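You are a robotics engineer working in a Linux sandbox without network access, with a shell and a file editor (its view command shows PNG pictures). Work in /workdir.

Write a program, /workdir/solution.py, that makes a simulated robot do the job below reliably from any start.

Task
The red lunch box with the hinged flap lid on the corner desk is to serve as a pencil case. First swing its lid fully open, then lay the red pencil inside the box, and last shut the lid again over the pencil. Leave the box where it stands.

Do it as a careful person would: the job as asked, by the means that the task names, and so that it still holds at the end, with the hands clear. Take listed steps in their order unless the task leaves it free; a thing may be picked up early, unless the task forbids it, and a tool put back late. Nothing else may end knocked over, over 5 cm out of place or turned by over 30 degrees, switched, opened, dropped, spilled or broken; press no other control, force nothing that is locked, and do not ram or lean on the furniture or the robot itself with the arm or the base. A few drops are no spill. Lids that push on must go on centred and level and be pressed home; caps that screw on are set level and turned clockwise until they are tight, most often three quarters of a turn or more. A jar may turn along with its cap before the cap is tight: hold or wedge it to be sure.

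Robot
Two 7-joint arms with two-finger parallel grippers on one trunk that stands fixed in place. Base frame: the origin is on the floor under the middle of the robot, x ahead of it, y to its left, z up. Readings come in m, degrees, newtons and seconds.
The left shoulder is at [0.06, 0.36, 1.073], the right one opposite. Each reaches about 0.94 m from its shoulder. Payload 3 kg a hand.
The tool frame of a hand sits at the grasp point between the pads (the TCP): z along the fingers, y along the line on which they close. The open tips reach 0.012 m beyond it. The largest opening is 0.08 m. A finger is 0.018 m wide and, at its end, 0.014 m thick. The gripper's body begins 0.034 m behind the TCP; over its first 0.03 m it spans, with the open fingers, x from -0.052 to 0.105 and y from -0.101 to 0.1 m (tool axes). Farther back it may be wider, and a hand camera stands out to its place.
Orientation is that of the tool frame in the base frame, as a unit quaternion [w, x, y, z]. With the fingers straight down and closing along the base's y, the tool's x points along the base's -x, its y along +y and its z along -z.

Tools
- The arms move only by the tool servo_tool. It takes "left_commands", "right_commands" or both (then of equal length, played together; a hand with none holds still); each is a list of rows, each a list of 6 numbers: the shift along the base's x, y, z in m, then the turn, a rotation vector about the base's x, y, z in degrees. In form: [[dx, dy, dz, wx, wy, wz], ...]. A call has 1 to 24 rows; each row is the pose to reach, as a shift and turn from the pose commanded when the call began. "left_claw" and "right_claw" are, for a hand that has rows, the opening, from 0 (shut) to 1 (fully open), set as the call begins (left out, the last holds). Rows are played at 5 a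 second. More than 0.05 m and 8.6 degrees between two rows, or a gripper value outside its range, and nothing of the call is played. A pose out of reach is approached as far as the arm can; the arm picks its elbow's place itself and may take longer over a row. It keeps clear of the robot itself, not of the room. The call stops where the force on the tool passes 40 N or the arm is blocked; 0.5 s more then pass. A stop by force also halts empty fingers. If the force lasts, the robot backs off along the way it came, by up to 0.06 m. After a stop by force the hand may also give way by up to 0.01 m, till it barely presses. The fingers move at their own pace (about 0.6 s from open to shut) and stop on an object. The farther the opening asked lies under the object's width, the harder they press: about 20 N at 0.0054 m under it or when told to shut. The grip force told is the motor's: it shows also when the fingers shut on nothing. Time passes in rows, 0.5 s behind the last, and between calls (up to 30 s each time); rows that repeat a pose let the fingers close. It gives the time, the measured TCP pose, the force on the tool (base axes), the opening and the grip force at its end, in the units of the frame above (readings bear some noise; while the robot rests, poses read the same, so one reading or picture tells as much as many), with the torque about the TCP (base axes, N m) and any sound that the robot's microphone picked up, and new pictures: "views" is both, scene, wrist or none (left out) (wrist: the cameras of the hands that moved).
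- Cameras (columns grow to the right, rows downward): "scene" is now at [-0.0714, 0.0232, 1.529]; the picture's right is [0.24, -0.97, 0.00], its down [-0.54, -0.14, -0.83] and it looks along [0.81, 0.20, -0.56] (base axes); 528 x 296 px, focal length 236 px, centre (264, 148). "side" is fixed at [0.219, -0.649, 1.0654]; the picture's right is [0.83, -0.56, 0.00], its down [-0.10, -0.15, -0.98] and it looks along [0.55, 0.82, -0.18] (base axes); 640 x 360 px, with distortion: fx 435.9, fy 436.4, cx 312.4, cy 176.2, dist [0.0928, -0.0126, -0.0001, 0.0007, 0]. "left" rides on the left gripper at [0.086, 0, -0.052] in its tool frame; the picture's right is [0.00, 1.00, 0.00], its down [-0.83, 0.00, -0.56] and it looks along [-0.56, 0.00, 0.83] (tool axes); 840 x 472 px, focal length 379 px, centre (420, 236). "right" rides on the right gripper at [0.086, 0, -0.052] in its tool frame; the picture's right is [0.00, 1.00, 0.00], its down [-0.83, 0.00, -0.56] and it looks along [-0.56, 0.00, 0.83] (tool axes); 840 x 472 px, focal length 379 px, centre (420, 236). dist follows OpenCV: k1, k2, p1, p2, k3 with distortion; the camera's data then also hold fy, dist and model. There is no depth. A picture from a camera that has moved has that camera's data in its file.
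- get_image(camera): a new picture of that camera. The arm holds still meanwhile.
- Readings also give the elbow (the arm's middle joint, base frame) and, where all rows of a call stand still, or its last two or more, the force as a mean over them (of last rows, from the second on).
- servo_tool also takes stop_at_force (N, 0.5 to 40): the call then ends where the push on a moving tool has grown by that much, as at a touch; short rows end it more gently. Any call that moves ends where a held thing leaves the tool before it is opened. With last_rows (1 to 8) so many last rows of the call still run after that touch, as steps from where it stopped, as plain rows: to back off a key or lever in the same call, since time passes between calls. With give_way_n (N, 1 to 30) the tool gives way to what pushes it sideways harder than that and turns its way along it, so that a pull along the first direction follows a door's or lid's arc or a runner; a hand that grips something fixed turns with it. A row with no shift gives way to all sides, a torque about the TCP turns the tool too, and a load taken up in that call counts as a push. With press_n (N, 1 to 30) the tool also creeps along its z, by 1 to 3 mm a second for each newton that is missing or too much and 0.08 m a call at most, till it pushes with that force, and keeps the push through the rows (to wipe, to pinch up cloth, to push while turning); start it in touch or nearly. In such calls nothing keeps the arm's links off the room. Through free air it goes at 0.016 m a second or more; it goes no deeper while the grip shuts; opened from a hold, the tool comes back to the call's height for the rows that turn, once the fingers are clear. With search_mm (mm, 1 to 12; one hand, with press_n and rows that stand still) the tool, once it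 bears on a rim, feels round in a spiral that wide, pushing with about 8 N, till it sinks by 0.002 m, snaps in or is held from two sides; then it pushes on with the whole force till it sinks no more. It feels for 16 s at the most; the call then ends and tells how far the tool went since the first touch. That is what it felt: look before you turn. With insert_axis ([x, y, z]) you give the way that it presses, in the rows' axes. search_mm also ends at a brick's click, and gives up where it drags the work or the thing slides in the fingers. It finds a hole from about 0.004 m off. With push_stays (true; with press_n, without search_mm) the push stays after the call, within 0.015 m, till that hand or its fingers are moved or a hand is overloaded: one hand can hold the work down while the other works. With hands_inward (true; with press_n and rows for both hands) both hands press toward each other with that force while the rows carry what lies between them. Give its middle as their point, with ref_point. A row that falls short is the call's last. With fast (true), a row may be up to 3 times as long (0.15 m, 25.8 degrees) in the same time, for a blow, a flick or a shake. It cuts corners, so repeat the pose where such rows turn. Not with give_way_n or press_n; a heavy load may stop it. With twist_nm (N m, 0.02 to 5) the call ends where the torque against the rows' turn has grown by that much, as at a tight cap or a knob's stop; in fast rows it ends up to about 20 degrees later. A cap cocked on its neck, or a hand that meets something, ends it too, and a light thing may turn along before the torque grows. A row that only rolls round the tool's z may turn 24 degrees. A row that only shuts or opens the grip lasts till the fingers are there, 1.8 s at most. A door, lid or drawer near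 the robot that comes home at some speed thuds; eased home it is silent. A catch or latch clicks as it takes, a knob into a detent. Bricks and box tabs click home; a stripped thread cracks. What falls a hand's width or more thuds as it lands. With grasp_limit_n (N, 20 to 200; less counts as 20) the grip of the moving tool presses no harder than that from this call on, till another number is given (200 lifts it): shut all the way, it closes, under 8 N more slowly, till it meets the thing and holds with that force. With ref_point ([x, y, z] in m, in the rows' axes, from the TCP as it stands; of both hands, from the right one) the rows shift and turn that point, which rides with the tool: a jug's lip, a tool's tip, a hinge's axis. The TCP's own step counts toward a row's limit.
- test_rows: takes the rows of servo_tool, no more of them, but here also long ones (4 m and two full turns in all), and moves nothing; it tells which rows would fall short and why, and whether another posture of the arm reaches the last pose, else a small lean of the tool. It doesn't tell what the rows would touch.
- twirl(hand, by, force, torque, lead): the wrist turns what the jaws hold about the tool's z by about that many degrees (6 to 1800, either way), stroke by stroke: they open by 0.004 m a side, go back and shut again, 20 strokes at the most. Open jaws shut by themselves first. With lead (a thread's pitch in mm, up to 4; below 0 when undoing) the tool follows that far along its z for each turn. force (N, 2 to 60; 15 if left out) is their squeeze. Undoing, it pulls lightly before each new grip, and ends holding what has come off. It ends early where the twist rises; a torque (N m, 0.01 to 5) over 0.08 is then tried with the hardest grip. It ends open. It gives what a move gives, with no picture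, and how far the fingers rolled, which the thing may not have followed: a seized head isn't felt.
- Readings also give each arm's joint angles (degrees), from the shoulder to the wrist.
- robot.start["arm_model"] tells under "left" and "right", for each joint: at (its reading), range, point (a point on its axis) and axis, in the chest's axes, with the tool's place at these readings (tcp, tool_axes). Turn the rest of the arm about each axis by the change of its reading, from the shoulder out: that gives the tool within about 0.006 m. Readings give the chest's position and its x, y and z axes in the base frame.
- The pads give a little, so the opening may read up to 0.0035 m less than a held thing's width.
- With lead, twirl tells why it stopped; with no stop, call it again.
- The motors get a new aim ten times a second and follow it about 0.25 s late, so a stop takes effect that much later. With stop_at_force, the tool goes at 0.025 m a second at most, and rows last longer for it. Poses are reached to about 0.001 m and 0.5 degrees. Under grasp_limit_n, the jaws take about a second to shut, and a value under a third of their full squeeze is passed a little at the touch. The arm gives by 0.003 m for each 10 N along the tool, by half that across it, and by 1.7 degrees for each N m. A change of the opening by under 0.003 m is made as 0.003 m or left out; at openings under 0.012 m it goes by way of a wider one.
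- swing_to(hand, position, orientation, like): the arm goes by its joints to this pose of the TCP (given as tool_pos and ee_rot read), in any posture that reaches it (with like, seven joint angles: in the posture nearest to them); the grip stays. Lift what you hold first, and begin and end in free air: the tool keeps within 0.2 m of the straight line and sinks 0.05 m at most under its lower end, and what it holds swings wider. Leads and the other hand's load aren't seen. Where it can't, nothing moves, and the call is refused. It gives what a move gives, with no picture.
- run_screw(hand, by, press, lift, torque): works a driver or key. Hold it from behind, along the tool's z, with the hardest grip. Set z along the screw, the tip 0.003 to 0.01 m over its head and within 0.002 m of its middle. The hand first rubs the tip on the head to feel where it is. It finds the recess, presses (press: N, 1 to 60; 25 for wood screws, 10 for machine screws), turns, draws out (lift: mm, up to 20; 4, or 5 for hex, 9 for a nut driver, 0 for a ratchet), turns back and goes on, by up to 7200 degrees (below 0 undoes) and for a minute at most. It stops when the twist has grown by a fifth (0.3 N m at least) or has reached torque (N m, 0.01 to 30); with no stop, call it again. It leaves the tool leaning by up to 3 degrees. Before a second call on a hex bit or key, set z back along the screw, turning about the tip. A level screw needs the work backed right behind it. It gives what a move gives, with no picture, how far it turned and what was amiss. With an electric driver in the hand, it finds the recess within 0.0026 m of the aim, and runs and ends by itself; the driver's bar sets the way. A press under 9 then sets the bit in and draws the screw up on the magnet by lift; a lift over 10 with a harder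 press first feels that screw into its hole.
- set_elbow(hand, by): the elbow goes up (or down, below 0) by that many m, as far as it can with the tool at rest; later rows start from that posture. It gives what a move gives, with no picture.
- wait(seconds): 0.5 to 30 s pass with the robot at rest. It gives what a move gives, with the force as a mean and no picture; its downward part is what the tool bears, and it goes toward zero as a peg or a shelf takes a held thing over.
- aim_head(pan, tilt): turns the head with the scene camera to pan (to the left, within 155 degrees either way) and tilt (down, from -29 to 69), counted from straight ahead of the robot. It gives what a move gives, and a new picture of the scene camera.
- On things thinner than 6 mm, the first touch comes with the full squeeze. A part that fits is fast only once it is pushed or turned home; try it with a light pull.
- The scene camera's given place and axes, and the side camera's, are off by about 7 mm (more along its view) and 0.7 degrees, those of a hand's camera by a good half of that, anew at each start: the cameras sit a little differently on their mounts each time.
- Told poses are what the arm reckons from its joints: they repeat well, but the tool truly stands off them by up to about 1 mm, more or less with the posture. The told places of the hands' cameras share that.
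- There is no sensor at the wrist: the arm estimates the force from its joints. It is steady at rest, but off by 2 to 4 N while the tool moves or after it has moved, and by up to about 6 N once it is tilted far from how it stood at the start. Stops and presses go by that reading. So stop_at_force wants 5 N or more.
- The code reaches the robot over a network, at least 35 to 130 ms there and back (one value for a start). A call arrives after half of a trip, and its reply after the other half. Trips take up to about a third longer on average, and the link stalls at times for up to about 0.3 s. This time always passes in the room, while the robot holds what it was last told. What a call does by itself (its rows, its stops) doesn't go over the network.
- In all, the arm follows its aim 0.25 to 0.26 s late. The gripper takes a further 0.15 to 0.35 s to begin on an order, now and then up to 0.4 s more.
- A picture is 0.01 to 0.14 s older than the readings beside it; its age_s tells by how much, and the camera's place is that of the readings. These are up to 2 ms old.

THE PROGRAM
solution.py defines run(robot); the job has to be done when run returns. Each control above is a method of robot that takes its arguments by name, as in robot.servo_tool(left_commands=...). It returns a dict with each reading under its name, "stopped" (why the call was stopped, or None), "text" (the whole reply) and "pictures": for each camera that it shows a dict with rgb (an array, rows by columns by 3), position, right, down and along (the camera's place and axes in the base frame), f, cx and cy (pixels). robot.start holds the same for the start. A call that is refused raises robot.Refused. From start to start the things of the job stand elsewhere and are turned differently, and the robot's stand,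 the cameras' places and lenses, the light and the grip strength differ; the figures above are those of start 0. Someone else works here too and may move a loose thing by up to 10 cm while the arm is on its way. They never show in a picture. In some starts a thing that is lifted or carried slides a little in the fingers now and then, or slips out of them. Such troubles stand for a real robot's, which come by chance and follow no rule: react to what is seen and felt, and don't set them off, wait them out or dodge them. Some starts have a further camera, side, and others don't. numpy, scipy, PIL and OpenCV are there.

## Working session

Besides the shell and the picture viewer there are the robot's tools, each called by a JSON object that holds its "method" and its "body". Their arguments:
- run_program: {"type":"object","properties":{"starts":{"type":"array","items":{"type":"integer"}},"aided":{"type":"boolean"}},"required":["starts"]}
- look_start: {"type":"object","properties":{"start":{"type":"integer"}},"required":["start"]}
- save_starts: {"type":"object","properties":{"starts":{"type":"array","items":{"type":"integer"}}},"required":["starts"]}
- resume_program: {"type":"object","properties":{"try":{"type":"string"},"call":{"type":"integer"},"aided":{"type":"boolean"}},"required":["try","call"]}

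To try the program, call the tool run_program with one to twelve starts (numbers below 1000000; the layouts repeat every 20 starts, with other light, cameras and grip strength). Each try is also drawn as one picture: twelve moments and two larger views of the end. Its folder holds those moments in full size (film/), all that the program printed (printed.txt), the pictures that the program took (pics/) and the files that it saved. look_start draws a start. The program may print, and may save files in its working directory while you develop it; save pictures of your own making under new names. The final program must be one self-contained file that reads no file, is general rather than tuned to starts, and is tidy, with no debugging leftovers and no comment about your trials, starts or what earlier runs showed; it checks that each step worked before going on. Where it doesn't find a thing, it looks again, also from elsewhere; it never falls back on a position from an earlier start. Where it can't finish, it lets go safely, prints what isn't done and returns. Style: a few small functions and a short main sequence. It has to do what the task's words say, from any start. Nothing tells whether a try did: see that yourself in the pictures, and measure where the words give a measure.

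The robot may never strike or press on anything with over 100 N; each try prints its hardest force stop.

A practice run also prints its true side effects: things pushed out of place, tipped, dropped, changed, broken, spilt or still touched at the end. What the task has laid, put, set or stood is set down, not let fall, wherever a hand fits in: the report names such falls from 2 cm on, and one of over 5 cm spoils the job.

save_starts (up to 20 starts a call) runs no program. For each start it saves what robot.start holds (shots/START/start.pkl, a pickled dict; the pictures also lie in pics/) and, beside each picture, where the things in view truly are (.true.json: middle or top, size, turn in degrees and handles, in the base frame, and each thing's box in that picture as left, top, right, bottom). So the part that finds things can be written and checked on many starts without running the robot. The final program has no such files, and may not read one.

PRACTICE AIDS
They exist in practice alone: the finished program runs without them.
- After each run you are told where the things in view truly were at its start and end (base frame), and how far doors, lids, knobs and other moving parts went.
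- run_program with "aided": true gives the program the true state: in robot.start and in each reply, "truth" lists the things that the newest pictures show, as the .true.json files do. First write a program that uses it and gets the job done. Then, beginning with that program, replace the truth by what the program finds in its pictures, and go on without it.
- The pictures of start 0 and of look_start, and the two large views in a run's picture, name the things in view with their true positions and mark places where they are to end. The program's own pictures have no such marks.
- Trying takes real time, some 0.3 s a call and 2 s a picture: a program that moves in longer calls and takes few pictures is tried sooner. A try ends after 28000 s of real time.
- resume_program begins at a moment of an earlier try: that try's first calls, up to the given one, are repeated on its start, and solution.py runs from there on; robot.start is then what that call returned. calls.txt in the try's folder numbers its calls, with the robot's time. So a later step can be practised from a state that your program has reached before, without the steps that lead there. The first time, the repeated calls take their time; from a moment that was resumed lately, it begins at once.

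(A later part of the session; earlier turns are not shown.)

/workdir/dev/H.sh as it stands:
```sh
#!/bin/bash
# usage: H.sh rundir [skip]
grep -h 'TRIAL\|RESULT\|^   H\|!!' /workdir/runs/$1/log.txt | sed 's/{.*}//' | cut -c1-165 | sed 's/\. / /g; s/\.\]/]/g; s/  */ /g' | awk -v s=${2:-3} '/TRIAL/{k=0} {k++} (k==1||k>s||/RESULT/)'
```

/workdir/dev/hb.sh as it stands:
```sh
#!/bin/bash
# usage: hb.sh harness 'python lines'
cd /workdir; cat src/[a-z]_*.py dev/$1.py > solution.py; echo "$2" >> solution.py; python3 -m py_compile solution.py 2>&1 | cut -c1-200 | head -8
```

```bash
cd /workdir; grep RESULT runs/108*/log.txt | cut -c1-200; bash dev/H.sh 108_start77 4 | tail -36; bash dev/H.sh 108_start28014 4 | tail -24
```

```text
runs/108_start28014/log.txt:RESULT {} no V 20 L 18 k 12 0.3
runs/108_start28014/log.txt:RESULT {'unroll': 3} no V 20 L 23 k 12 0.2
runs/108_start28014/log.txt:RESULT {'grip': 55} no V 22 L 15 k 12 0.2
runs/108_start28014/log.txt:RESULT {'grip': 55, 'unroll': 3} no V 22 L 20 k 12 0.8
runs/108_start28014/log.txt:RESULT {'grip': 45, 'unroll': 3, 'fwd': 0.05, 'yaw': 0.3} no V 23 L 21 k 12 0.7
runs/108_start58018/log.txt:RESULT {} no V 21 L 17 k 12 0.6
runs/108_start58018/log.txt:RESULT {'unroll': 3} no V 23 L 22 k 12 0.8
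runs/108_start58018/log.txt:RESULT {'grip': 55} no V 14 L 14 k 12 0.1
runs/108_start58018/log.txt:RESULT {'grip': 55, 'unroll': 3} OK V 24 L 19 k 7 4.8
runs/108_start58018/log.txt:RESULT {'grip': 45, 'unroll': 3, 'fwd': 0.05, 'yaw': 0.3} no V 13 L 17 k 12 0.1
runs/108_start77/log.txt:RESULT {} no V 19 L 19 k 12 0.2
runs/108_start77/log.txt:RESULT {'unroll': 3} no V 21 L 20 k 12 0.1
runs/108_start77/log.txt:RESULT {'grip': 55} no V 20 L 17 k 12 0.4
runs/108_start77/log.txt:RESULT {'grip': 55, 'unroll': 3} OK V 21 L 25 k 12 1.1
runs/108_start77/log.txt:RESULT {'grip': 45, 'unroll': 3, 'fwd': 0.05, 'yaw': 0.3} no V 21 L 24 k 12 0.3
 H [-6 25 7] L [ 4 -27 -7] T [-0.2 -0.3 0.7] c [107 99 -6] piv [ 3 -3 0] ax [-3.4 0 ] pit 1.3 w 59.2 up 2 dn 1 0.1
 H [-7 29 13] L [ 6 -30 -12] T [-0.7 -0.2 0.7] c [107 98 -7] piv [ 4 -4 0] ax [-3.4 0 ] pit 1.3 w 59.9 up 2 dn 2 0.1
 H [-6 26 15] L [ 4 -26 -14] T [-1 -0.1 0.7] c [107 98 -6] piv [ 5 -5 0] ax [-4 -0.6] pit 1.3 w 60.3 up 3 dn 2 0.1
 H [-6 27 18] L [ 4 -27 -16] T [-1 -0.2 0.6] c [108 98 -7] piv [ 7 -6 3] ax [-4.5 -2.3] pit 0.8 w 61.8 up 6 dn 4 0.2
 H [-5 26 19] L [ 3 -29 -15] T [-0.9 -0.2 0.7] c [108 98 -7] piv [ 8 -7 3] ax [-4.5 -2.9] pit 0.8 w 61.8 up 6 dn 5 0.2
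 H [-6 27 18] L [ 4 -29 -17] T [-1.2 -0.3 0.8] c [107 99 -10] piv [10 -8 3] ax [-4.5 -2.9] pit 1.2 w 61.8 up 7 dn 7 0.2
 H [-5 26 19] L [ 3 -28 -15] T [-1.1 -0.2 0.9] c [108 97 -12] piv [11 -7 3] ax [-5.1 -2.9] pit 1.6 w 61.8 up 8 dn 8 0.2
 H [-5 27 19] L [ 3 -28 -15] T [-1.4 -0.2 0.9] c [108 96 -15] piv [12 -7 3] ax [-5.1 -2.9] pit 2.0 w 61.8 up 9 dn 10 0.2
 H [-5 28 20] L [ 3 -30 -14] T [-1.4 -0.3 1 ] c [108 97 -16] piv [13 -9 3] ax [-5.1 -2.9] pit 2.4 w 61.8 up 10 dn 11 0.2
 H [-5 26 19] L [ 1 -28 -16] T [-1.5 -0.4 1 ] c [108 98 -17] piv [14 -9 3] ax [-5.1 -3.4] pit 2.7 w 62.2 up 11 dn 12 0.3
RESULT no V 20 L 17 k 12 0.4
 !! stopped in row 6 (left hand): the held thing left the tool; the commanded pose is now the measured one []
TRIAL head 91 left (40, 32, 9) hook [-0.14 -0.19 -0.97] 1 idle [-0.5 0.5 -1 ] [-1.5 0 1.5]
 H [-4 29 11] L [ 5 -28 -9] T [-0.7 -0.2 0.5] c [106 98 -4] piv [ 3 -2 0] ax [-2.5 0 ] pit 0.1 w 61.1 up 1 dn 1 0.1
 H [-4 28 16] L [ 6 -28 -10] T [-0.7 0 0.5] c [105 99 -4] piv [ 3 -2 0] ax [-1.9 0 ] pit 0.1 w 61.4 up 1 dn 2 0.1
 H [-6 27 19] L [ 7 -27 -18] T [-1.3 0 0.4] c [105 100 -6] piv [ 4 -3 0] ax [-1.9 0 ] pit 0.5 w 61.4 up 3 dn 2 0.1
 H [-5 27 19] L [ 5 -27 -19] T [-1.2 -0.2 0.6] c [106 99 -6] piv [ 6 -4 0] ax [-2.5 -0.6] pit 1.0 w 61.8 up 5 dn 3 0.8
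 H [-5 29 20] L [ 5 -28 -21] T [-1.4 -0.3 0.8] c [107 98 -6] piv [ 7 -4 0] ax [-3 -0.6] pit 1.2 w 61.8 up 5 dn 3 1.0
 H [-4 27 20] L [ 4 -27 -21] T [-1.6 -0.3 0.9] c [106 99 -8] piv [ 8 -4 0] ax [-2.5 -0.6] pit 1.6 w 62.2 up 6 dn 4 1.0
 H [-5 28 20] L [ 2 -27 -23] T [-1.9 -0.6 1 ] c [106 98 -9] piv [10 -4 0] ax [-3 -0.6] pit 1.9 w 62.2 up 8 dn 5 1.1
 H [-5 28 21] L [ 5 -28 -24] T [-1.9 -0.5 0.9] c [107 98 -11] piv [10 -4 0] ax [-2.5 -0.6] pit 2.3 w 62.2 up 8 dn 6 1.1
 H [-4 27 20] L [ 2 -27 -24] T [-2.1 -0.9 0.9] c [106 98 -13] piv [12 -5 -1] ax [-3 0] pit 3.1 w 62.2 up 10 dn 6 1.1
 H [-5 28 21] L [ 2 -29 -25] T [-2.1 -0.9 0.9] c [107 97 -13] piv [13 -4 0] ax [-3 -0.6] pit 2.7 w 62.2 up 10 dn 6 1.1
RESULT OK V 21 L 25 k 12 1.1
TRIAL head 90 left (40, 32, 9) hook [-0.14 -0.19 -0.97] 1 idle [ 0 0.5 -0.5] [-1.5 1.5 1.5]
 H [-3 26 9] L [ 3 -26 -8] T [-0.8 -0.4 0.9] c [105 99 -6] piv [ 3 -3 0] ax [-3 0] pit 0.9 w 59.9 up 1 dn 2 0.1
 H [-3 30 12] L [ 4 -29 -12] T [-0.8 -0.2 0.9] c [105 98 -7] piv [ 4 -4 0] ax [-3.5 0 ] pit 0.9 w 60.7 up 2 dn 2 0.1
 H [-3 25 16] L [ 3 -23 -15] T [-1.3 -0.3 0.8] c [105 99 -6] piv [ 5 -5 0] ax [-3.5 -0.6] pit 0.9 w 61.4 up 3 dn 3 0.1
 H [-2 28 18] L [ 1 -30 -19] T [-1.4 -0.5 1.2] c [104 98 -6] piv [ 8 -6 1] ax [-4.1 -1.1] pit 0.8 w 61.8 up 4 dn 3 0.2
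 H [-0 25 17] L [ 3 -29 -19] T [-1.3 -0.5 1.3] c [105 98 -8] piv [ 8 -6 1] ax [-3.5 -0.6] pit 1.2 w 61.8 up 5 dn 3 0.2
 H [-2 25 19] L [ 2 -28 -22] T [-1.9 -0.7 1.3] c [105 98 -12] piv [ 9 -6 0] ax [-3.5 -0.6] pit 2.3 w 62.2 up 7 dn 6 0.3
 H [-1 28 21] L [ 0 -30 -24] T [-2 -0.8 1.4] c [104 98 -13] piv [11 -6 0] ax [-3.5 -0.6] pit 2.3 w 62.2 up 7 dn 7 0.3
 H [-2 26 20] L [ 0 -30 -23] T [-1.8 -0.8 1.4] c [104 98 -15] piv [12 -5 0] ax [-3.5 -0.6] pit 3.1 w 62.2 up 9 dn 7 0.3
 H [-1 26 20] L [ -1 -27 -23] T [-1.9 -0.7 1.3] c [105 98 -17] piv [12 -5 0] ax [-3 -0.6] pit 3.5 w 62.2 up 9 dn 9 0.3
 H [-2 28 21] L [ 1 -28 -24] T [-2.3 -0.8 1.3] c [105 96 -19] piv [14 -4 0] ax [-3 -0.6] pit 3.9 w 62.2 up 11 dn 10 0.3
RESULT no V 21 L 24 k 12 0.3
TRIAL head 60 left (40, 32, 9) hook [-0.14 -0.19 -0.97] 1 idle [ 1.5 -2 1.5] [-1 0 -1]
 H [-8 26 13] L [ 7 -27 -8] T [-1.6 -0.3 0.4] c [104 97 -5] piv [5 4 0] ax [-1.8 0.6] pit 0.5 w 59.8 up 2 dn -1 0.1
 H [-5 26 16] L [ 6 -25 -12] T [-1.7 -0.1 0.7] c [103 97 -4] piv [ 4 3 -1] ax [-1.8 0 ] pit 0.5 w 61.4 up 3 dn 1 0.1
 H [-7 29 22] L [ 6 -29 -16] T [-2 -0.1 0.9] c [104 96 -4] piv [ 6 4 -1] ax [-2.3 0 ] pit 0.8 w 61.6 up 3 dn 1 0.2
 H [-4 27 20] L [ 4 -27 -18] T [-1.9 0 0.6] c [104 97 -5] piv [ 7 3 -1] ax [-2.3 0 ] pit 1.4 w 61.7 up 5 dn 0 0.4
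 H [-4 26 20] L [ 5 -27 -17] T [-2.1 -0.2 0.9] c [104 96 -6] piv [ 8 2 -1] ax [-2.3 0 ] pit 1.4 w 61.9 up 6 dn 2 0.8
 H [-6 29 22] L [ 4 -30 -20] T [-2.1 -0.3 1 ] c [104 96 -8] piv [10 2 -1] ax [-3.1 0 ] pit 1.8 w 61.9 up 7 dn 2 0.8
 H [-4 28 21] L [ 3 -28 -20] T [-2 -0.7 1.1] c [105 97 -8] piv [11 2 -1] ax [-3.1 0 ] pit 2.2 w 62.1 up 8 dn 2 0.8
 H [-4 26 20] L [ 4 -27 -20] T [-2 -0.6 1 ] c [105 97 -10] piv [12 1 -1] ax [-3.1 0 ] pit 2.6 w 62.3 up 8 dn 3 0.8
 H [-4 28 20] L [ 4 -27 -20] T [-2 -0.6 0.8] c [104 97 -12] piv [13 2 0] ax [-2.3 -0.6] pit 3.0 w 62.3 up 11 dn 4 0.8
 H [-5 27 21] L [ 4 -28 -20] T [-2.1 -0.8 0.8] c [104 96 -13] piv [15 2 -1] ax [-3.1 -0.6] pit 3.4 w 62.5 up 11 dn 5 0.8
RESULT no V 22 L 20 k 12 0.8
TRIAL head 60 left (40, 32, 9) hook [-0.14 -0.19 -0.97] 1 idle [ 0.5 -1 1 ] [ 1 0.5 -0.5]
 H [-5 27 10] L [ 4 -28 -10] T [-1.3 -0.3 0.5] c [104 97 -4] piv [4 3 0] ax [-2 0] pit 0.5 w 59.8 up 2 dn -1 0.1
 H [-4 25 13] L [ 3 -27 -12] T [-1.5 -0.2 0.5] c [106 96 -5] piv [3 2 0] ax [-2.8 0 ] pit 0.5 w 61.0 up 3 dn 1 0.1
 H [-3 25 15] L [ 2 -27 -14] T [-1.7 -0.5 0.9] c [105 98 -5] piv [ 5 1 -1] ax [-2.8 0 ] pit 0.8 w 61.7 up 3 dn 1 0.2
 H [-4 29 23] L [ 3 -31 -18] T [-1.8 -0.4 1.1] c [104 97 -7] piv [ 7 2 -1] ax [-2.8 0 ] pit 1.2 w 61.7 up 4 dn 2 0.2
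 H [-1 27 22] L [ -1 -30 -18] T [-1.7 -0.6 1.3] c [105 97 -8] piv [ 7 2 -1] ax [-2.8 0 ] pit 1.6 w 61.9 up 5 dn 3 0.6
 H [-1 26 21] L [ -0 -28 -19] T [-1.8 -0.9 1.2] c [105 97 -9] piv [ 8 2 -1] ax [-2.8 0 ] pit 1.9 w 61.9 up 7 dn 3 0.7
 H [-2 26 22] L [ 0 -29 -20] T [-1.9 -0.8 1.1] c [106 96 -10] piv [ 9 3 -1] ax [-2.8 0 ] pit 2.3 w 61.9 up 8 dn 4 0.7
 H [-2 26 21] L [ 1 -29 -20] T [-2 -0.7 1.1] c [104 96 -11] piv [11 4 -1] ax [-2 0] pit 2.7 w 62.1 up 9 dn 3 0.7
 H [-3 28 21] L [ 1 -30 -21] T [-2.2 -0.8 1.2] c [105 95 -12] piv [11 5 0] ax [-2 -0.6] pit 3.1 w 62.1 up 11 dn 4 0.7
 H [-2 27 22] L [ -1 -28 -21] T [-1.9 -0.8 1.1] c [104 95 -12] piv [13 4 -1] ax [-2 0] pit 3.1 w 62.1 up 10 dn 5 0.7
RESULT no V 23 L 21 k 12 0.7
```

```bash
cd /workdir; bash dev/hb.sh h3 'GOAL=None; B=dict(grip=55, unroll=3, N=31, top=39); TESTS=[dict(B), dict(B, x=.106), dict(B, x=.106, unroll=1.5, grip=70), dict(B, x=.106, drag=.002, unroll=2), dict(B, x=.106, z=-.006, fwd=.1)]'
```

```text
(no output)
```

{"method": "run_program", "body": {"starts": [77,28014,117], "aided": true}}

```text
start 77: the program ran to its end; ended at 288 s after 170 calls; force stops 4, the hardest at 41 N; side effects: none; picture: runs/112_start77/film.png
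truly, at the start (base frame, m): lunch box lid middle [0.837, -0.017, 0.797], turned to -0.0 degrees (shut 0.0, open 105.0); pencil middle [0.678, 0.291, 0.734], turned 18.0 degrees; circuit sketch middle [0.707, 0.214, 0.73], its own corners [[0.599, 0.232, 0.73], [0.681, 0.108, 0.73], [0.814, 0.196, 0.73], [0.733, 0.32, 0.73]], 100% lying open
truly, at the end (base frame, m): lunch box lid middle [0.826, 0.003, 0.797], turned to -0.0 degrees (shut 0.0, open 105.0); pencil middle [0.678, 0.291, 0.734], turned 18.0 degrees; lunch box middle [0.826, 0.0, 0.752], turned -179.0 degrees; timing sketch middle [0.76, -0.021, 0.73], its own corners [[0.741, -0.173, 0.73], [0.89, -0.103, 0.73], [0.779, 0.132, 0.73], [0.63, 0.062, 0.731]], 100% lying open; mug cover middle [0.965, 0.229, 0.834], turned 0.0 degrees; mug middle [0.947, 0.232, 0.773], turned 170.0 degrees; test wire middle [0.934, 0.234, 0.731]; circuit sketch middle [0.707, 0.214, 0.73], its own corners [[0.599, 0.232, 0.73], [0.681, 0.108, 0.73], [0.814, 0.196, 0.73], [0.733, 0.32, 0.73]], 100% lying open; pen middle [0.971, -0.15, 0.734], turned 0.0 degrees; memory card box middle [0.819, 0.381, 0.741], turned 20.0 degrees; coaster middle [0.819, 0.381, 0.732], turned 0.0 degrees
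truly, parts that move: lunch box lid turns from 0 (shut) to 105 (open) degrees: -0 at the start, -0 to 0.7 on the way, -0 at the end; office chair seat turns from 0 (shut) to 360 (open) degrees: -0 at the start, -0 to -0 on the way, -0 at the end

start 28014: the program ran to its end; ended at 349 s after 210 calls; force stops 9, the hardest at 42 N; side effects: none; picture: runs/112_start28014/film.png
truly, at the start (base frame, m): lunch box lid middle [0.716, -0.044, 0.797], turned to -0.0 degrees (shut 0.0, open 105.0); pencil middle [0.709, 0.283, 0.734], turned -49.0 degrees; lunch box middle [0.715, -0.046, 0.752], turned 150.0 degrees
truly, at the end (base frame, m): lunch box lid middle [0.72, -0.032, 0.801], turned to 2.6 degrees (shut 0.0, open 105.0); pencil middle [0.709, 0.283, 0.734], turned -49.0 degrees; timing sketch middle [0.764, -0.016, 0.73], its own corners [[0.743, -0.168, 0.73], [0.893, -0.1, 0.73], [0.786, 0.137, 0.73], [0.636, 0.069, 0.731]], 100% lying open; lunch box middle [0.719, -0.033, 0.752], turned 152.0 degrees; circuit sketch middle [0.707, 0.214, 0.73], its own corners [[0.599, 0.232, 0.73], [0.681, 0.108, 0.73], [0.814, 0.196, 0.73], [0.733, 0.32, 0.73]], 100% lying open; mug cover middle [0.965, 0.229, 0.834], turned 0.0 degrees; test wire middle [0.934, 0.234, 0.731]; mug middle [0.947, 0.232, 0.773], turned 170.0 degrees; pen middle [0.971, -0.15, 0.734], turned 0.0 degrees; memory card box middle [0.819, 0.381, 0.741], turned 20.0 degrees; coaster middle [0.819, 0.381, 0.732], turned 0.0 degrees
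truly, parts that move: lunch box lid turns from 0 (shut) to 105 (open) degrees: -0 at the start, -0 to 3.6 on the way, 2.6 at the end

start 117: the program ran to its end; ended at 324 s after 198 calls; force stops 5, the hardest at 42 N; side effects: none; picture: runs/112_start117/film.png
truly, at the start (base frame, m): lunch box lid middle [0.837, -0.017, 0.797], turned to -0.0 degrees (shut 0.0, open 105.0); pencil middle [0.678, 0.291, 0.734], turned 18.0 degrees; fleece wrap middle [0.87, -0.411, 0.79], its own corners [[1.167, -0.491, 0.765], [0.685, -0.137, 0.658], [0.789, -0.397, 0.42], [1.068, -0.533, 0.594]], 17% lying open; timing sketch middle [0.762, -0.018, 0.73], its own corners [[0.741, -0.171, 0.73], [0.891, -0.102, 0.73], [0.782, 0.134, 0.73], [0.633, 0.065, 0.731]], 100% lying open; circuit sketch middle [0.707, 0.214, 0.73], its own corners [[0.599, 0.232, 0.73], [0.681, 0.108, 0.73], [0.814, 0.196, 0.73], [0.733, 0.32, 0.73]], 100% lying open
truly, at the end (base frame, m): lunch box lid middle [0.819, 0.002, 0.797], turned to -0.0 degrees (shut 0.0, open 105.0); pencil middle [0.678, 0.291, 0.734], turned 18.0 degrees; lunch box middle [0.819, -0.001, 0.752], turned -178.0 degrees; timing sketch middle [0.763, -0.021, 0.73], its own corners [[0.726, -0.171, 0.73], [0.882, -0.119, 0.73], [0.8, 0.128, 0.73], [0.643, 0.076, 0.731]], 100% lying open; mug cover middle [0.965, 0.229, 0.834], turned 0.0 degrees; mug middle [0.947, 0.232, 0.773], turned 170.0 degrees; test wire middle [0.934, 0.234, 0.731]; circuit sketch middle [0.707, 0.214, 0.73], its own corners [[0.599, 0.232, 0.73], [0.681, 0.108, 0.73], [0.814, 0.196, 0.73], [0.733, 0.32, 0.73]], 100% lying open; pen middle [0.971, -0.15, 0.734], turned 0.0 degrees; memory card box middle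 [0.819, 0.381, 0.741], turned 20.0 degrees; coaster middle [0.819, 0.381, 0.732], turned 0.0 degrees
truly, parts that move: lunch box lid turns from 0 (shut) to 105 (open) degrees: -0 at the start, -0 to 0.8 on the way, -0 at the end; office chair seat turns from 0 (shut) to 360 (open) degrees: -0 at the start, -0 to -0 on the way, -0 at the end
```

```bash
cd /workdir; grep RESULT runs/112*/log.txt | sed 's/.grip.: 55, .unroll.: 3, .N.: 31, .top.: 39//' | cut -c1-200; bash dev/H.sh 112_start77 4 | head -60
```

```text
runs/112_start117/log.txt:RESULT {} no V 20 L 18 k 6 0.0
runs/112_start117/log.txt:RESULT {, 'x': 0.106} no V 23 L 24 k 9 0.0
runs/112_start117/log.txt:RESULT {'grip': 70, 'unroll': 1.5, 'N': 31, 'top': 39, 'x': 0.106} no V 22 L 18 k 7 0.0
runs/112_start117/log.txt:RESULT {'grip': 55, 'unroll': 2, 'N': 31, 'top': 39, 'x': 0.106, 'drag': 0.002} no V 22 L 21 k 7 0.0
runs/112_start117/log.txt:RESULT {, 'x': 0.106, 'z': -0.006, 'fwd': 0.1} no V 22 L 22 k 7 0.0
runs/112_start28014/log.txt:RESULT {} no V 24 L 19 k 9 0.0
runs/112_start28014/log.txt:RESULT {, 'x': 0.106} OK V 20 L 16 k 6 3.1
runs/112_start28014/log.txt:RESULT {'grip': 70, 'unroll': 1.5, 'N': 31, 'top': 39, 'x': 0.106} no V 17 L 13 k 5 0.0
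runs/112_start28014/log.txt:RESULT {'grip': 55, 'unroll': 2, 'N': 31, 'top': 39, 'x': 0.106, 'drag': 0.002} OK V 21 L 15 k 7 3.6
runs/112_start28014/log.txt:RESULT {, 'x': 0.106, 'z': -0.006, 'fwd': 0.1} OK V 16 L 12 k 5 2.7
runs/112_start77/log.txt:RESULT {} no V 9 L 8 k 4 -0.0
runs/112_start77/log.txt:RESULT {, 'x': 0.106} no V 16 L 17 k 5 0.0
runs/112_start77/log.txt:RESULT {'grip': 70, 'unroll': 1.5, 'N': 31, 'top': 39, 'x': 0.106} no V 16 L 12 k 5 0.0
runs/112_start77/log.txt:RESULT {'grip': 55, 'unroll': 2, 'N': 31, 'top': 39, 'x': 0.106, 'drag': 0.002} no V 18 L 17 k 5 0.0
runs/112_start77/log.txt:RESULT {, 'x': 0.106, 'z': -0.006, 'fwd': 0.1} no V 23 L 22 k 8 0.0
TRIAL head 91 left (40, 32, 9) hook [-0.14 -0.19 -0.97] 1 idle [-0.5 0.5 0 ] [0 1.5 0.5]
 H [-6 25 9] L [ 5 -27 -8] T [-0.8 -0.2 0.3] c [107 99 -8] piv [ 2 -2 0] ax [-2.3 0.6] pit 1.3 w 59.6 up 2 dn 1 0.1
 H [-9 25 6] L [ 6 -28 4] T [0.5 0.2 0.4] c [107 100 -8] piv [ 2 -7 10] ax [-2.8 -6.3] pit -0.6 w 74.7 up 11 dn 7 -0.0
RESULT no V 9 L 8 k 4 -0.0
TRIAL head 95 left (40, 32, 9) hook [-0.14 -0.19 -0.97] 1 idle [-1 0.5 -0.5] [-2 0 2]
 H [-5 26 10] L [ 6 -26 -10] T [-0.9 -0.2 0.4] c [110 98 -6] piv [ 3 -2 0] ax [-2.4 0 ] pit 0.9 w 59.9 up 1 dn 2 0.1
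 H [-6 33 12] L [ 6 -32 -14] T [-0.7 -0.1 0.8] c [109 98 -6] piv [ 5 -4 1] ax [-3 -1.1] pit 0.9 w 61.8 up 4 dn 3 0.1
 H [-6 31 16] L [ 5 -29 -17] T [-1 -0 0.8] c [109 98 -6] piv [ 6 -4 1] ax [-3 -1.1] pit 0.5 w 61.8 up 3 dn 3 0.1
 !! stopped in row 3 (right hand): the force on the tool passed its limit at 40 N (the readings are from after the stop); the commanded pose is now the measured on
RESULT no V 16 L 17 k 5 0.0
TRIAL head 96 left (40, 32, 9) hook [-0.03 -0.19 -0.98] 1 idle [0 0.5 0 ] [-0.5 -0.5 -1 ]
 H [-6 27 10] L [ 4 -26 -9] T [-1 -0.1 0.6] c [111 100 -4] piv [ 3 -4 -1] ax [-2.7 0 ] pit 1.3 w 59.6 up 2 dn 0 0.1
 H [-6 32 14] L [ 5 -30 -11] T [-0.9 -0.1 0.7] c [111 100 -5] piv [ 4 -6 0] ax [-3.3 0 ] pit 0.5 w 61.4 up 2 dn 1 0.1
 H [-8 33 16] L [ 5 -29 -12] T [-1 -0.1 0.7] c [112 100 -5] piv [ 4 -6 3] ax [-3.3 -2.3] pit 0.5 w 62.2 up 5 dn 3 0.1
 !! stopped in row 2 (right hand): the force on the tool passed its limit at 40 N (the readings are from after the stop); the commanded pose is now the measured on
RESULT no V 16 L 12 k 5 0.0
TRIAL head 90 left (40, 32, 9) hook [-0.14 -0.19 -0.97] 1 idle [0.5 1.5 0.5] [-0.5 1.5 0.5]
 H [-6 26 9] L [ 3 -29 -8] T [-0.7 -0.2 0.6] c [110 99 -5] piv [ 2 -1 0] ax [-1.8 0 ] pit 0.1 w 59.9 up 0 dn 2 0.1
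 H [-7 31 14] L [ 5 -31 -15] T [-1 -0.1 0.6] c [111 98 -6] piv [ 3 -2 1] ax [-2.4 -0.6] pit 0.1 w 61.4 up 3 dn 3 0.1
 H [-7 31 18] L [ 2 -31 -17] T [-1.1 -0.2 0.7] c [111 99 -5] piv [ 5 -3 1] ax [-2.4 -1.1] pit 0.4 w 61.8 up 3 dn 3 0.2
 !! stopped in row 3 (right hand): the force on the tool passed its limit at 40 N (the readings are from after the stop); the commanded pose is now the measured on
RESULT no V 18 L 17 k 5 0.0
TRIAL head 91 left (40, 32, 9) hook [-0.14 -0.19 -0.97] 1 idle [-1.5 -0.5 -1.5] [-1 0.5 1 ]
 H [-2 29 8] L [ 4 -29 -11] T [-0.9 -0.4 0.6] c [110 98 -10] piv [ 3 -2 0] ax [-2.8 0.6] pit 1.3 w 59.2 up 2 dn 1 0.1
 H [-3 30 10] L [ 4 -29 -12] T [-0.8 -0.4 0.5] c [110 98 -10] piv [ 3 -3 -1] ax [-2.8 0 ] pit 1.3 w 60.7 up 3 dn 2 0.1
 H [-4 30 15] L [ 3 -30 -13] T [-1.1 -0.4 0.6] c [109 98 -11] piv [ 5 -4 0] ax [-2.8 -0.6] pit 1.3 w 61.8 up 4 dn 3 0.1
 H [-5 32 19] L [ 6 -31 -17] T [-1.6 -0.2 0.5] c [110 99 -10] piv [ 6 -5 0] ax [-2.8 -0.6] pit 0.9 w 61.8 up 3 dn 4 0.1
 H [-5 30 21] L [ 4 -29 -21] T [-1.8 -0.5 0.6] c [109 99 -11] piv [ 8 -5 1] ax [-2.8 -1.1] pit 0.8 w 62.2 up 5 dn 4 0.6
 H [-3 30 23] L [ 4 -29 -22] T [-2.1 -0.6 0.7] c [110 98 -11] piv [ 9 -6 0] ax [-3.3 -0.6] pit 1.1 w 62.2 up 5 dn 4 0.7
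 !! stopped in row 3 (right hand): the force on the tool passed its limit at 41 N (the readings are from after the stop); the commanded pose is now the measured on
RESULT no V 23 L 22 k 8 0.0
```

```bash
cd /workdir; bash dev/H.sh 112_start28014 3 | cut -c1-140; bash dev/H.sh 112_start117 6 | cut -c1-140
```

```text
TRIAL head 61 left (40, 32, 9) hook [-0.14 -0.19 -0.97] 1 idle [-0.5 -1 1 ] [ 0.5 0 -2 ]
 H [-5 19 6] L [ 5 -21 -5] T [-0.3 -0.3 0.2] c [106 99 -5] piv [1 3 1] ax [-1.4 1.1] pit 0.6 w 58.1 up 2 dn -3 0.0
 H [-6 26 13] L [ 8 -27 -8] T [-1.2 -0 0.3] c [106 98 -5] piv [3 3 0] ax [-2.2 0.6] pit 1.3 w 58.7 up 2 dn -2 0.1
 H [-6 29 14] L [ 6 -29 -10] T [-1.3 -0.3 0.4] c [106 98 -5] piv [3 3 0] ax [-2.2 0 ] pit 1.3 w 59.9 up 3 dn 0 0.1
 H [-5 31 17] L [ 5 -30 -11] T [-1.3 -0.2 0.6] c [106 97 -5] piv [ 5 2 -1] ax [-2.7 0 ] pit 1.3 w 61.4 up 3 dn 1 0.1
 H [-6 31 20] L [ 7 -31 -14] T [-1.6 -0 0.7] c [105 97 -7] piv [7 2 0] ax [-2.7 -0.6] pit 1.2 w 61.7 up 4 dn 3 0.2
 H [-4 28 22] L [ 5 -29 -16] T [-1.7 -0.3 0.9] c [106 97 -8] piv [8 1 0] ax [-2.7 0 ] pit 1.2 w 61.7 up 5 dn 3 0.2
 H [-6 31 24] L [ 5 -32 -19] T [-2.2 -0.6 0.8] c [107 95 -10] piv [9 2 0] ax [-3.4 -0.6] pit 2.4 w 61.7 up 7 dn 4 0.2
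 H [-3 30 24] L [ 4 -31 -19] T [-2.2 -0.9 0.9] c [107 96 -11] piv [10 1 -1] ax [-3.4 0 ] pit 2.8 w 61.9 up 7 dn 4 0.2
 !! stopped in row 2 (right hand): the force on the tool passed its limit at 40 N (the readings are from after the stop); the commanded pose
RESULT no V 24 L 19 k 9 0.0
TRIAL head 59 left (40, 32, 9) hook [-0.14 -0.19 -0.97] 1 idle [ 0.5 -0.5 2.5] [ 1 0 -1]
 H [-6 19 6] L [ 5 -18 -4] T [-0.7 -0.4 -0.2] c [109 100 -3] piv [1 2 0] ax [-1.1 0.6] pit 0.1 w 59.2 up 1 dn -1 0.1
 H [-6 25 13] L [ 6 -25 -13] T [-1.3 -0.4 0.1] c [110 97 -3] piv [ 2 4 -1] ax [-1.9 0 ] pit 1.3 w 59.8 up 3 dn -1 0.1
 H [-5 32 16] L [ 7 -30 -13] T [-1.1 -0.1 0 ] c [109 97 -4] piv [4 3 0] ax [-1.9 -0.6] pit 0.9 w 61.6 up 3 dn 0 0.1
 H [-6 32 19] L [ 5 -29 -16] T [-1.4 -0.1 0.3] c [110 97 -4] piv [4 3 1] ax [-1.9 -0.6] pit -0.0 w 61.6 up 2 dn 1 0.2
 H [-5 31 20] L [ 4 -30 -16] T [-1.5 -0.8 0.5] c [109 96 -4] piv [7 3 0] ax [-2.4 -0.6] pit -0.1 w 61.7 up 6 dn 3 1.9
 !! stopped in row 2 (right hand): the force on the tool passed its limit at 42 N (the readings are from after the stop); the commanded pose
RESULT OK V 20 L 16 k 6 3.1
 !! stopped in row 3 (left hand): the force on the tool passed its limit at 40 N (the readings are from after the stop); the commanded pose 
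TRIAL head 60 left (40, 32, 9) hook [-0.14 -0.19 -0.97] 1 idle [-1.5 -0.5 2 ] [-0.5 -2 0.5]
 H [-5 18 5] L [ 5 -17 -6] T [-0.8 -0.2 0.2] c [109 98 -5] piv [2 3 0] ax [-1.5 0.6] pit 1.0 w 58.3 up 2 dn -2 0.0
 H [-7 25 9] L [ 7 -26 -10] T [-1.4 -0.4 0.3] c [108 97 -5] piv [ 3 4 -1] ax [-1.5 0 ] pit 1.3 w 59.0 up 3 dn 0 0.1
 H [-5 29 13] L [ 7 -28 -12] T [-1.5 -0.1 0.5] c [108 96 -6] piv [ 5 4 -1] ax [-2.3 0 ] pit 1.3 w 60.1 up 3 dn 0 0.1
 H [-7 31 17] L [ 8 -29 -13] T [-1.2 -0 0.6] c [108 95 -6] piv [6 3 1] ax [-2.8 -1.1] pit 0.5 w 61.6 up 4 dn 2 0.1
 !! stopped in row 3 (right hand): the force on the tool passed its limit at 41 N (the readings are from after the stop); the commanded pose
RESULT no V 17 L 13 k 5 0.0
TRIAL head 59 left (40, 32, 9) hook [-0.14 -0.19 -0.97] 1 idle [0 1 3] [-0.5 -0.5 -0.5]
 H [-3 16 5] L [ 4 -18 -5] T [-0.8 -0.2 0.4] c [109 99 -3] piv [2 3 0] ax [-1.3 0.6] pit 0.5 w 59.0 up 2 dn -2 0.1
 H [-7 25 12] L [ 7 -28 -11] T [-1.2 -0.2 0.3] c [108 98 -3] piv [ 3 4 -1] ax [-1.3 0 ] pit 1.3 w 59.4 up 2 dn -1 0.1
 H [-6 29 17] L [ 8 -30 -12] T [-1.3 -0.2 0.4] c [108 97 -3] piv [5 4 0] ax [-2.1 -0.6] pit 0.9 w 60.8 up 3 dn -1 0.1
 H [-7 29 18] L [ 7 -30 -13] T [-1.3 -0.1 0.5] c [107 97 -4] piv [7 3 1] ax [-2.1 -1.1] pit 0.9 w 61.6 up 4 dn 0 0.1
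 H [-5 28 19] L [ 4 -30 -14] T [-1.6 -0.1 0.8] c [108 97 -5] piv [9 2 1] ax [-2.6 -1.1] pit 0.8 w 61.7 up 5 dn 2 0.2
 H [-5 28 21] L [ 5 -31 -15] T [-1.6 -0.7 0.9] c [108 97 -5] piv [12 2 2] ax [-2.6 -1.7] pit -0.2 w 61.9 up 7 dn 4 1.6
 !! stopped in row 2 (right hand): the force on the tool passed its limit at 41 N (the readings are from after the stop); the commanded pose
RESULT OK V 21 L 15 k 7 3.6
 !! stopped in row 4 (left hand): the force on the tool passed its limit at 40 N (the readings are from after the stop); the commanded pose 
 !! stopped in row 7 (left hand): the force on the tool passed its limit at 40 N (the readings are from after the stop); the commanded pose 
 !! stopped in row 3 (left hand): the force on the tool passed its limit at 40 N (the readings are from after the stop); the commanded pose 
TRIAL head 60 left (40, 32, 9) hook [-0.14 -0.19 -0.97] 1 idle [-0.5 -0.5 2 ] [ 1 0 -1]
 H [-5 19 7] L [ 3 -17 -6] T [-0.9 -0.3 -0.2] c [109 98 -9] piv [2 2 1] ax [-1.7 1.1] pit 1.0 w 58.3 up 2 dn -2 0.0
 H [-5 26 9] L [ 4 -27 -8] T [-1.1 -0.4 0.3] c [109 98 -8] piv [ 3 3 -1] ax [-2 0] pit 1.7 w 59.2 up 3 dn 0 0.1
 H [-6 28 13] L [ 5 -29 -10] T [-1.2 -0.1 0.5] c [110 97 -8] piv [ 3 2 -1] ax [-2.5 0 ] pit 1.7 w 60.7 up 4 dn 0 0.1
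 H [-5 32 16] L [ 6 -31 -12] T [-1.1 -0 0.8] c [109 96 -8] piv [6 1 0] ax [-3 -0.6] pit 0.9 w 61.7 up 3 dn 2 0.1
 !! stopped in row 3 (right hand): the force on the tool passed its limit at 40 N (the readings are from after the stop); the commanded pose
RESULT OK V 16 L 12 k 5 2.7
TRIAL head 91 left (40, 32, 9) hook [-0.14 -0.19 -0.97] 1 idle [0.5 0.5 0 ] [0 1 5.5]
 H [-7 30 16] L [ 6 -30 -15] T [-0.8 0.1 1 ] c [106 96 -9] piv [ 7 -6 0] ax [-4.6 -0.6] pit 1.2 w 61.4 up 4 dn 5 0.2
 H [-6 30 20] L [ 5 -30 -18] T [-1.5 -0 1.1] c [106 97 -10] piv [ 9 -8 0] ax [-4.6 -0.6] pit 1.2 w 61.6 up 4 dn 6 0.2
 !! stopped in row 3 (right hand): the force on the tool passed its limit at 41 N (the readings are from after the stop); the commanded pose
RESULT no V 20 L 18 k 6 0.0
TRIAL head 91 left (40, 32, 9) hook [-0.14 -0.19 -0.97] 1 idle [-1.5 0 0.5] [1 0.5 2.5]
 H [-6 30 18] L [ 4 -34 -18] T [-1.2 -0.4 1 ] c [109 98 -7] piv [ 7 -4 0] ax [-3.4 0 ] pit 0.8 w 61.6 up 3 dn 3 0.2
 H [-7 29 21] L [ 6 -33 -20] T [-1.2 -0.5 0.8] c [109 99 -7] piv [ 7 -4 0] ax [-2.8 -0.6] pit 0.8 w 61.7 up 4 dn 4 0.6
 H [-4 28 22] L [ 4 -32 -21] T [-1.6 -0.5 1 ] c [109 98 -9] piv [ 9 -5 0] ax [-3.4 -0.6] pit 1.1 w 61.7 up 5 dn 5 0.7
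 H [-4 28 23] L [ 4 -32 -23] T [-1.7 -0.8 0.9] c [108 98 -11] piv [10 -5 0] ax [-2.8 0 ] pit 1.4 w 61.9 up 7 dn 6 0.8
 H [-6 29 23] L [ 3 -33 -24] T [-1.9 -0.9 0.9] c [109 97 -12] piv [11 -5 0] ax [-3.4 -0.6] pit 1.8 w 61.9 up 7 dn 7 0.8
 !! stopped in row 3 (left hand): the force on the tool passed its limit at 40 N (the readings are from after the stop); the commanded pose 
RESULT no V 23 L 24 k 9 0.0
TRIAL head 91 left (40, 32, 9) hook [-0.14 -0.19 -0.97] 1 idle [-1 -1 -0.5] [-1 -1.5 4.5]
 H [-4 31 17] L [ 6 -29 -16] T [-1.3 -0.4 0.9] c [110 97 -9] piv [ 7 -4 0] ax [-4 0] pit 1.2 w 60.6 up 4 dn 4 0.2
 H [-5 31 19] L [ 6 -29 -16] T [-1.4 -0.3 0.8] c [110 98 -9] piv [ 8 -5 1] ax [-4 -1.7] pit 1.2 w 61.6 up 5 dn 6 0.2
 H [-5 33 22] L [ 5 -30 -18] T [-1.6 -0.2 1 ] c [110 97 -10] piv [10 -6 2] ax [-4.6 -1.7] pit 1.2 w 61.6 up 6 dn 6 0.2
 !! stopped in row 3 (right hand): the force on the tool passed its limit at 42 N (the readings are from after the stop); the commanded pose
RESULT no V 22 L 18 k 7 0.0
TRIAL head 91 left (40, 32, 9) hook [-0.14 -0.19 -0.97] 1 idle [ 1 -1.5 0.5] [ 0.5 -0.5 4 ]
 H [-7 32 15] L [ 4 -30 -16] T [-1.3 -0.4 1 ] c [110 98 -7] piv [ 8 -5 0] ax [-4 -0.6] pit 1.2 w 61.4 up 4 dn 4 0.2
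 H [-7 31 19] L [ 2 -31 -18] T [-1.5 -0.5 1.1] c [110 98 -7] piv [ 9 -6 1] ax [-4 -1.1] pit 0.8 w 61.6 up 4 dn 5 0.2
 H [-8 32 22] L [ 3 -31 -21] T [-1.8 -0.5 1.2] c [109 98 -7] piv [12 -6 1] ax [-4 -1.7] pit 0.7 w 61.7 up 5 dn 5 0.3
 !! stopped in row 2 (right hand): the force on the tool passed its limit at 42 N (the readings are from after the stop); the commanded pose
RESULT no V 22 L 21 k 7 0.0
TRIAL head 92 left (40, 32, 9) hook [-0.14 -0.19 -0.97] 1 idle [ 0 -0.5 -0.5] [0 0.5 3 ]
 H [-6 31 17] L [ 5 -31 -15] T [-1.4 -0.3 0.9] c [108 96 -10] piv [ 8 -7 0] ax [-4.7 -0.6] pit 1.2 w 61.6 up 4 dn 3 0.2
 H [-5 30 20] L [ 3 -32 -17] T [-1.4 -0.2 1.1] c [109 97 -10] piv [ 9 -8 0] ax [-5.2 -0.6] pit 1.2 w 61.7 up 4 dn 3 0.2
 H [-5 29 22] L [ 4 -32 -22] T [-1.8 -0.4 1.3] c [109 97 -11] piv [11 -9 0] ax [-5.2 -0.6] pit 1.6 w 61.7 up 5 dn 3 0.2
 !! stopped in row 3 (right hand): the force on the tool passed its limit at 42 N (the readings are from after the stop); the commanded pose
RESULT no V 22 L 22 k 7 0.0
```

```bash
cd /workdir; bash dev/hb.sh h3 'GOAL=None; B=dict(grip=55, unroll=3, N=29, top=37.5, x=.104); TESTS=[dict(B, z=0), dict(B, z=.002), dict(B, z=.004), dict(B, z=-.0015), dict(B, z=.001)]'
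```

```text
(no output)
```

{"method": "run_program", "body": {"starts": [77,28014], "aided": true}}

```text
start 77: the program ran to its end; ended at 374 s after 222 calls; force stops 1, the hardest at 40 N; side effects: none; picture: runs/113_start77/film.png
truly, at the start (base frame, m): lunch box lid middle [0.837, -0.017, 0.797], turned to -0.0 degrees (shut 0.0, open 105.0); pencil middle [0.678, 0.291, 0.734], turned 18.0 degrees; circuit sketch middle [0.707, 0.214, 0.73], its own corners [[0.599, 0.232, 0.73], [0.681, 0.108, 0.73], [0.814, 0.196, 0.73], [0.733, 0.32, 0.73]], 100% lying open
truly, at the end (base frame, m): lunch box lid middle [0.823, 0.005, 0.797], turned to -0.0 degrees (shut 0.0, open 105.0); pencil middle [0.678, 0.291, 0.734], turned 18.0 degrees; lunch box middle [0.823, 0.002, 0.752], turned -178.0 degrees; timing sketch middle [0.764, -0.016, 0.73], its own corners [[0.74, -0.168, 0.73], [0.891, -0.103, 0.73], [0.788, 0.136, 0.73], [0.637, 0.071, 0.731]], 100% lying open; mug cover middle [0.965, 0.229, 0.834], turned 0.0 degrees; mug middle [0.947, 0.232, 0.773], turned 170.0 degrees; test wire middle [0.934, 0.234, 0.731]; circuit sketch middle [0.707, 0.214, 0.73], its own corners [[0.599, 0.232, 0.73], [0.681, 0.108, 0.73], [0.814, 0.196, 0.73], [0.733, 0.32, 0.73]], 100% lying open; pen middle [0.971, -0.15, 0.734], turned 0.0 degrees; memory card box middle [0.819, 0.381, 0.741], turned 20.0 degrees; coaster middle [0.819, 0.381, 0.732], turned 0.0 degrees
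truly, parts that move: lunch box lid turns from 0 (shut) to 105 (open) degrees: -0 at the start, -0 to 0.4 on the way, -0 at the end; office chair seat turns from 0 (shut) to 360 (open) degrees: -0 at the start, -0 to -0 on the way, -0 at the end

start 28014: the program ran to its end; ended at 355 s after 221 calls; force stops 5, the hardest at 40 N; side effects: none; picture: runs/113_start28014/film.png
truly, at the start (base frame, m): lunch box lid middle [0.716, -0.044, 0.797], turned to -0.0 degrees (shut 0.0, open 105.0); pencil middle [0.709, 0.283, 0.734], turned -49.0 degrees; lunch box middle [0.715, -0.046, 0.752], turned 150.0 degrees
truly, at the end (base frame, m): lunch box lid middle [0.719, -0.021, 0.797], turned to -0.0 degrees (shut 0.0, open 105.0); pencil middle [0.709, 0.283, 0.734], turned -49.0 degrees; timing sketch middle [0.759, -0.015, 0.73], its own corners [[0.725, -0.165, 0.73], [0.881, -0.109, 0.73], [0.793, 0.136, 0.73], [0.637, 0.08, 0.731]], 100% lying open; lunch box middle [0.717, -0.024, 0.752], turned 149.0 degrees; circuit sketch middle [0.707, 0.214, 0.73], its own corners [[0.599, 0.232, 0.73], [0.681, 0.108, 0.73], [0.814, 0.196, 0.73], [0.733, 0.32, 0.73]], 100% lying open; mug cover middle [0.965, 0.229, 0.834], turned 0.0 degrees; test wire middle [0.934, 0.234, 0.731]; mug middle [0.947, 0.232, 0.773], turned 170.0 degrees; pen middle [0.971, -0.15, 0.734], turned 0.0 degrees; memory card box middle [0.819, 0.381, 0.741], turned 20.0 degrees; coaster middle [0.819, 0.381, 0.732], turned 0.0 degrees
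truly, parts that move: lunch box lid turns from 0 (shut) to 105 (open) degrees: -0 at the start, -0 to 3.9 on the way, -0 at the end
```

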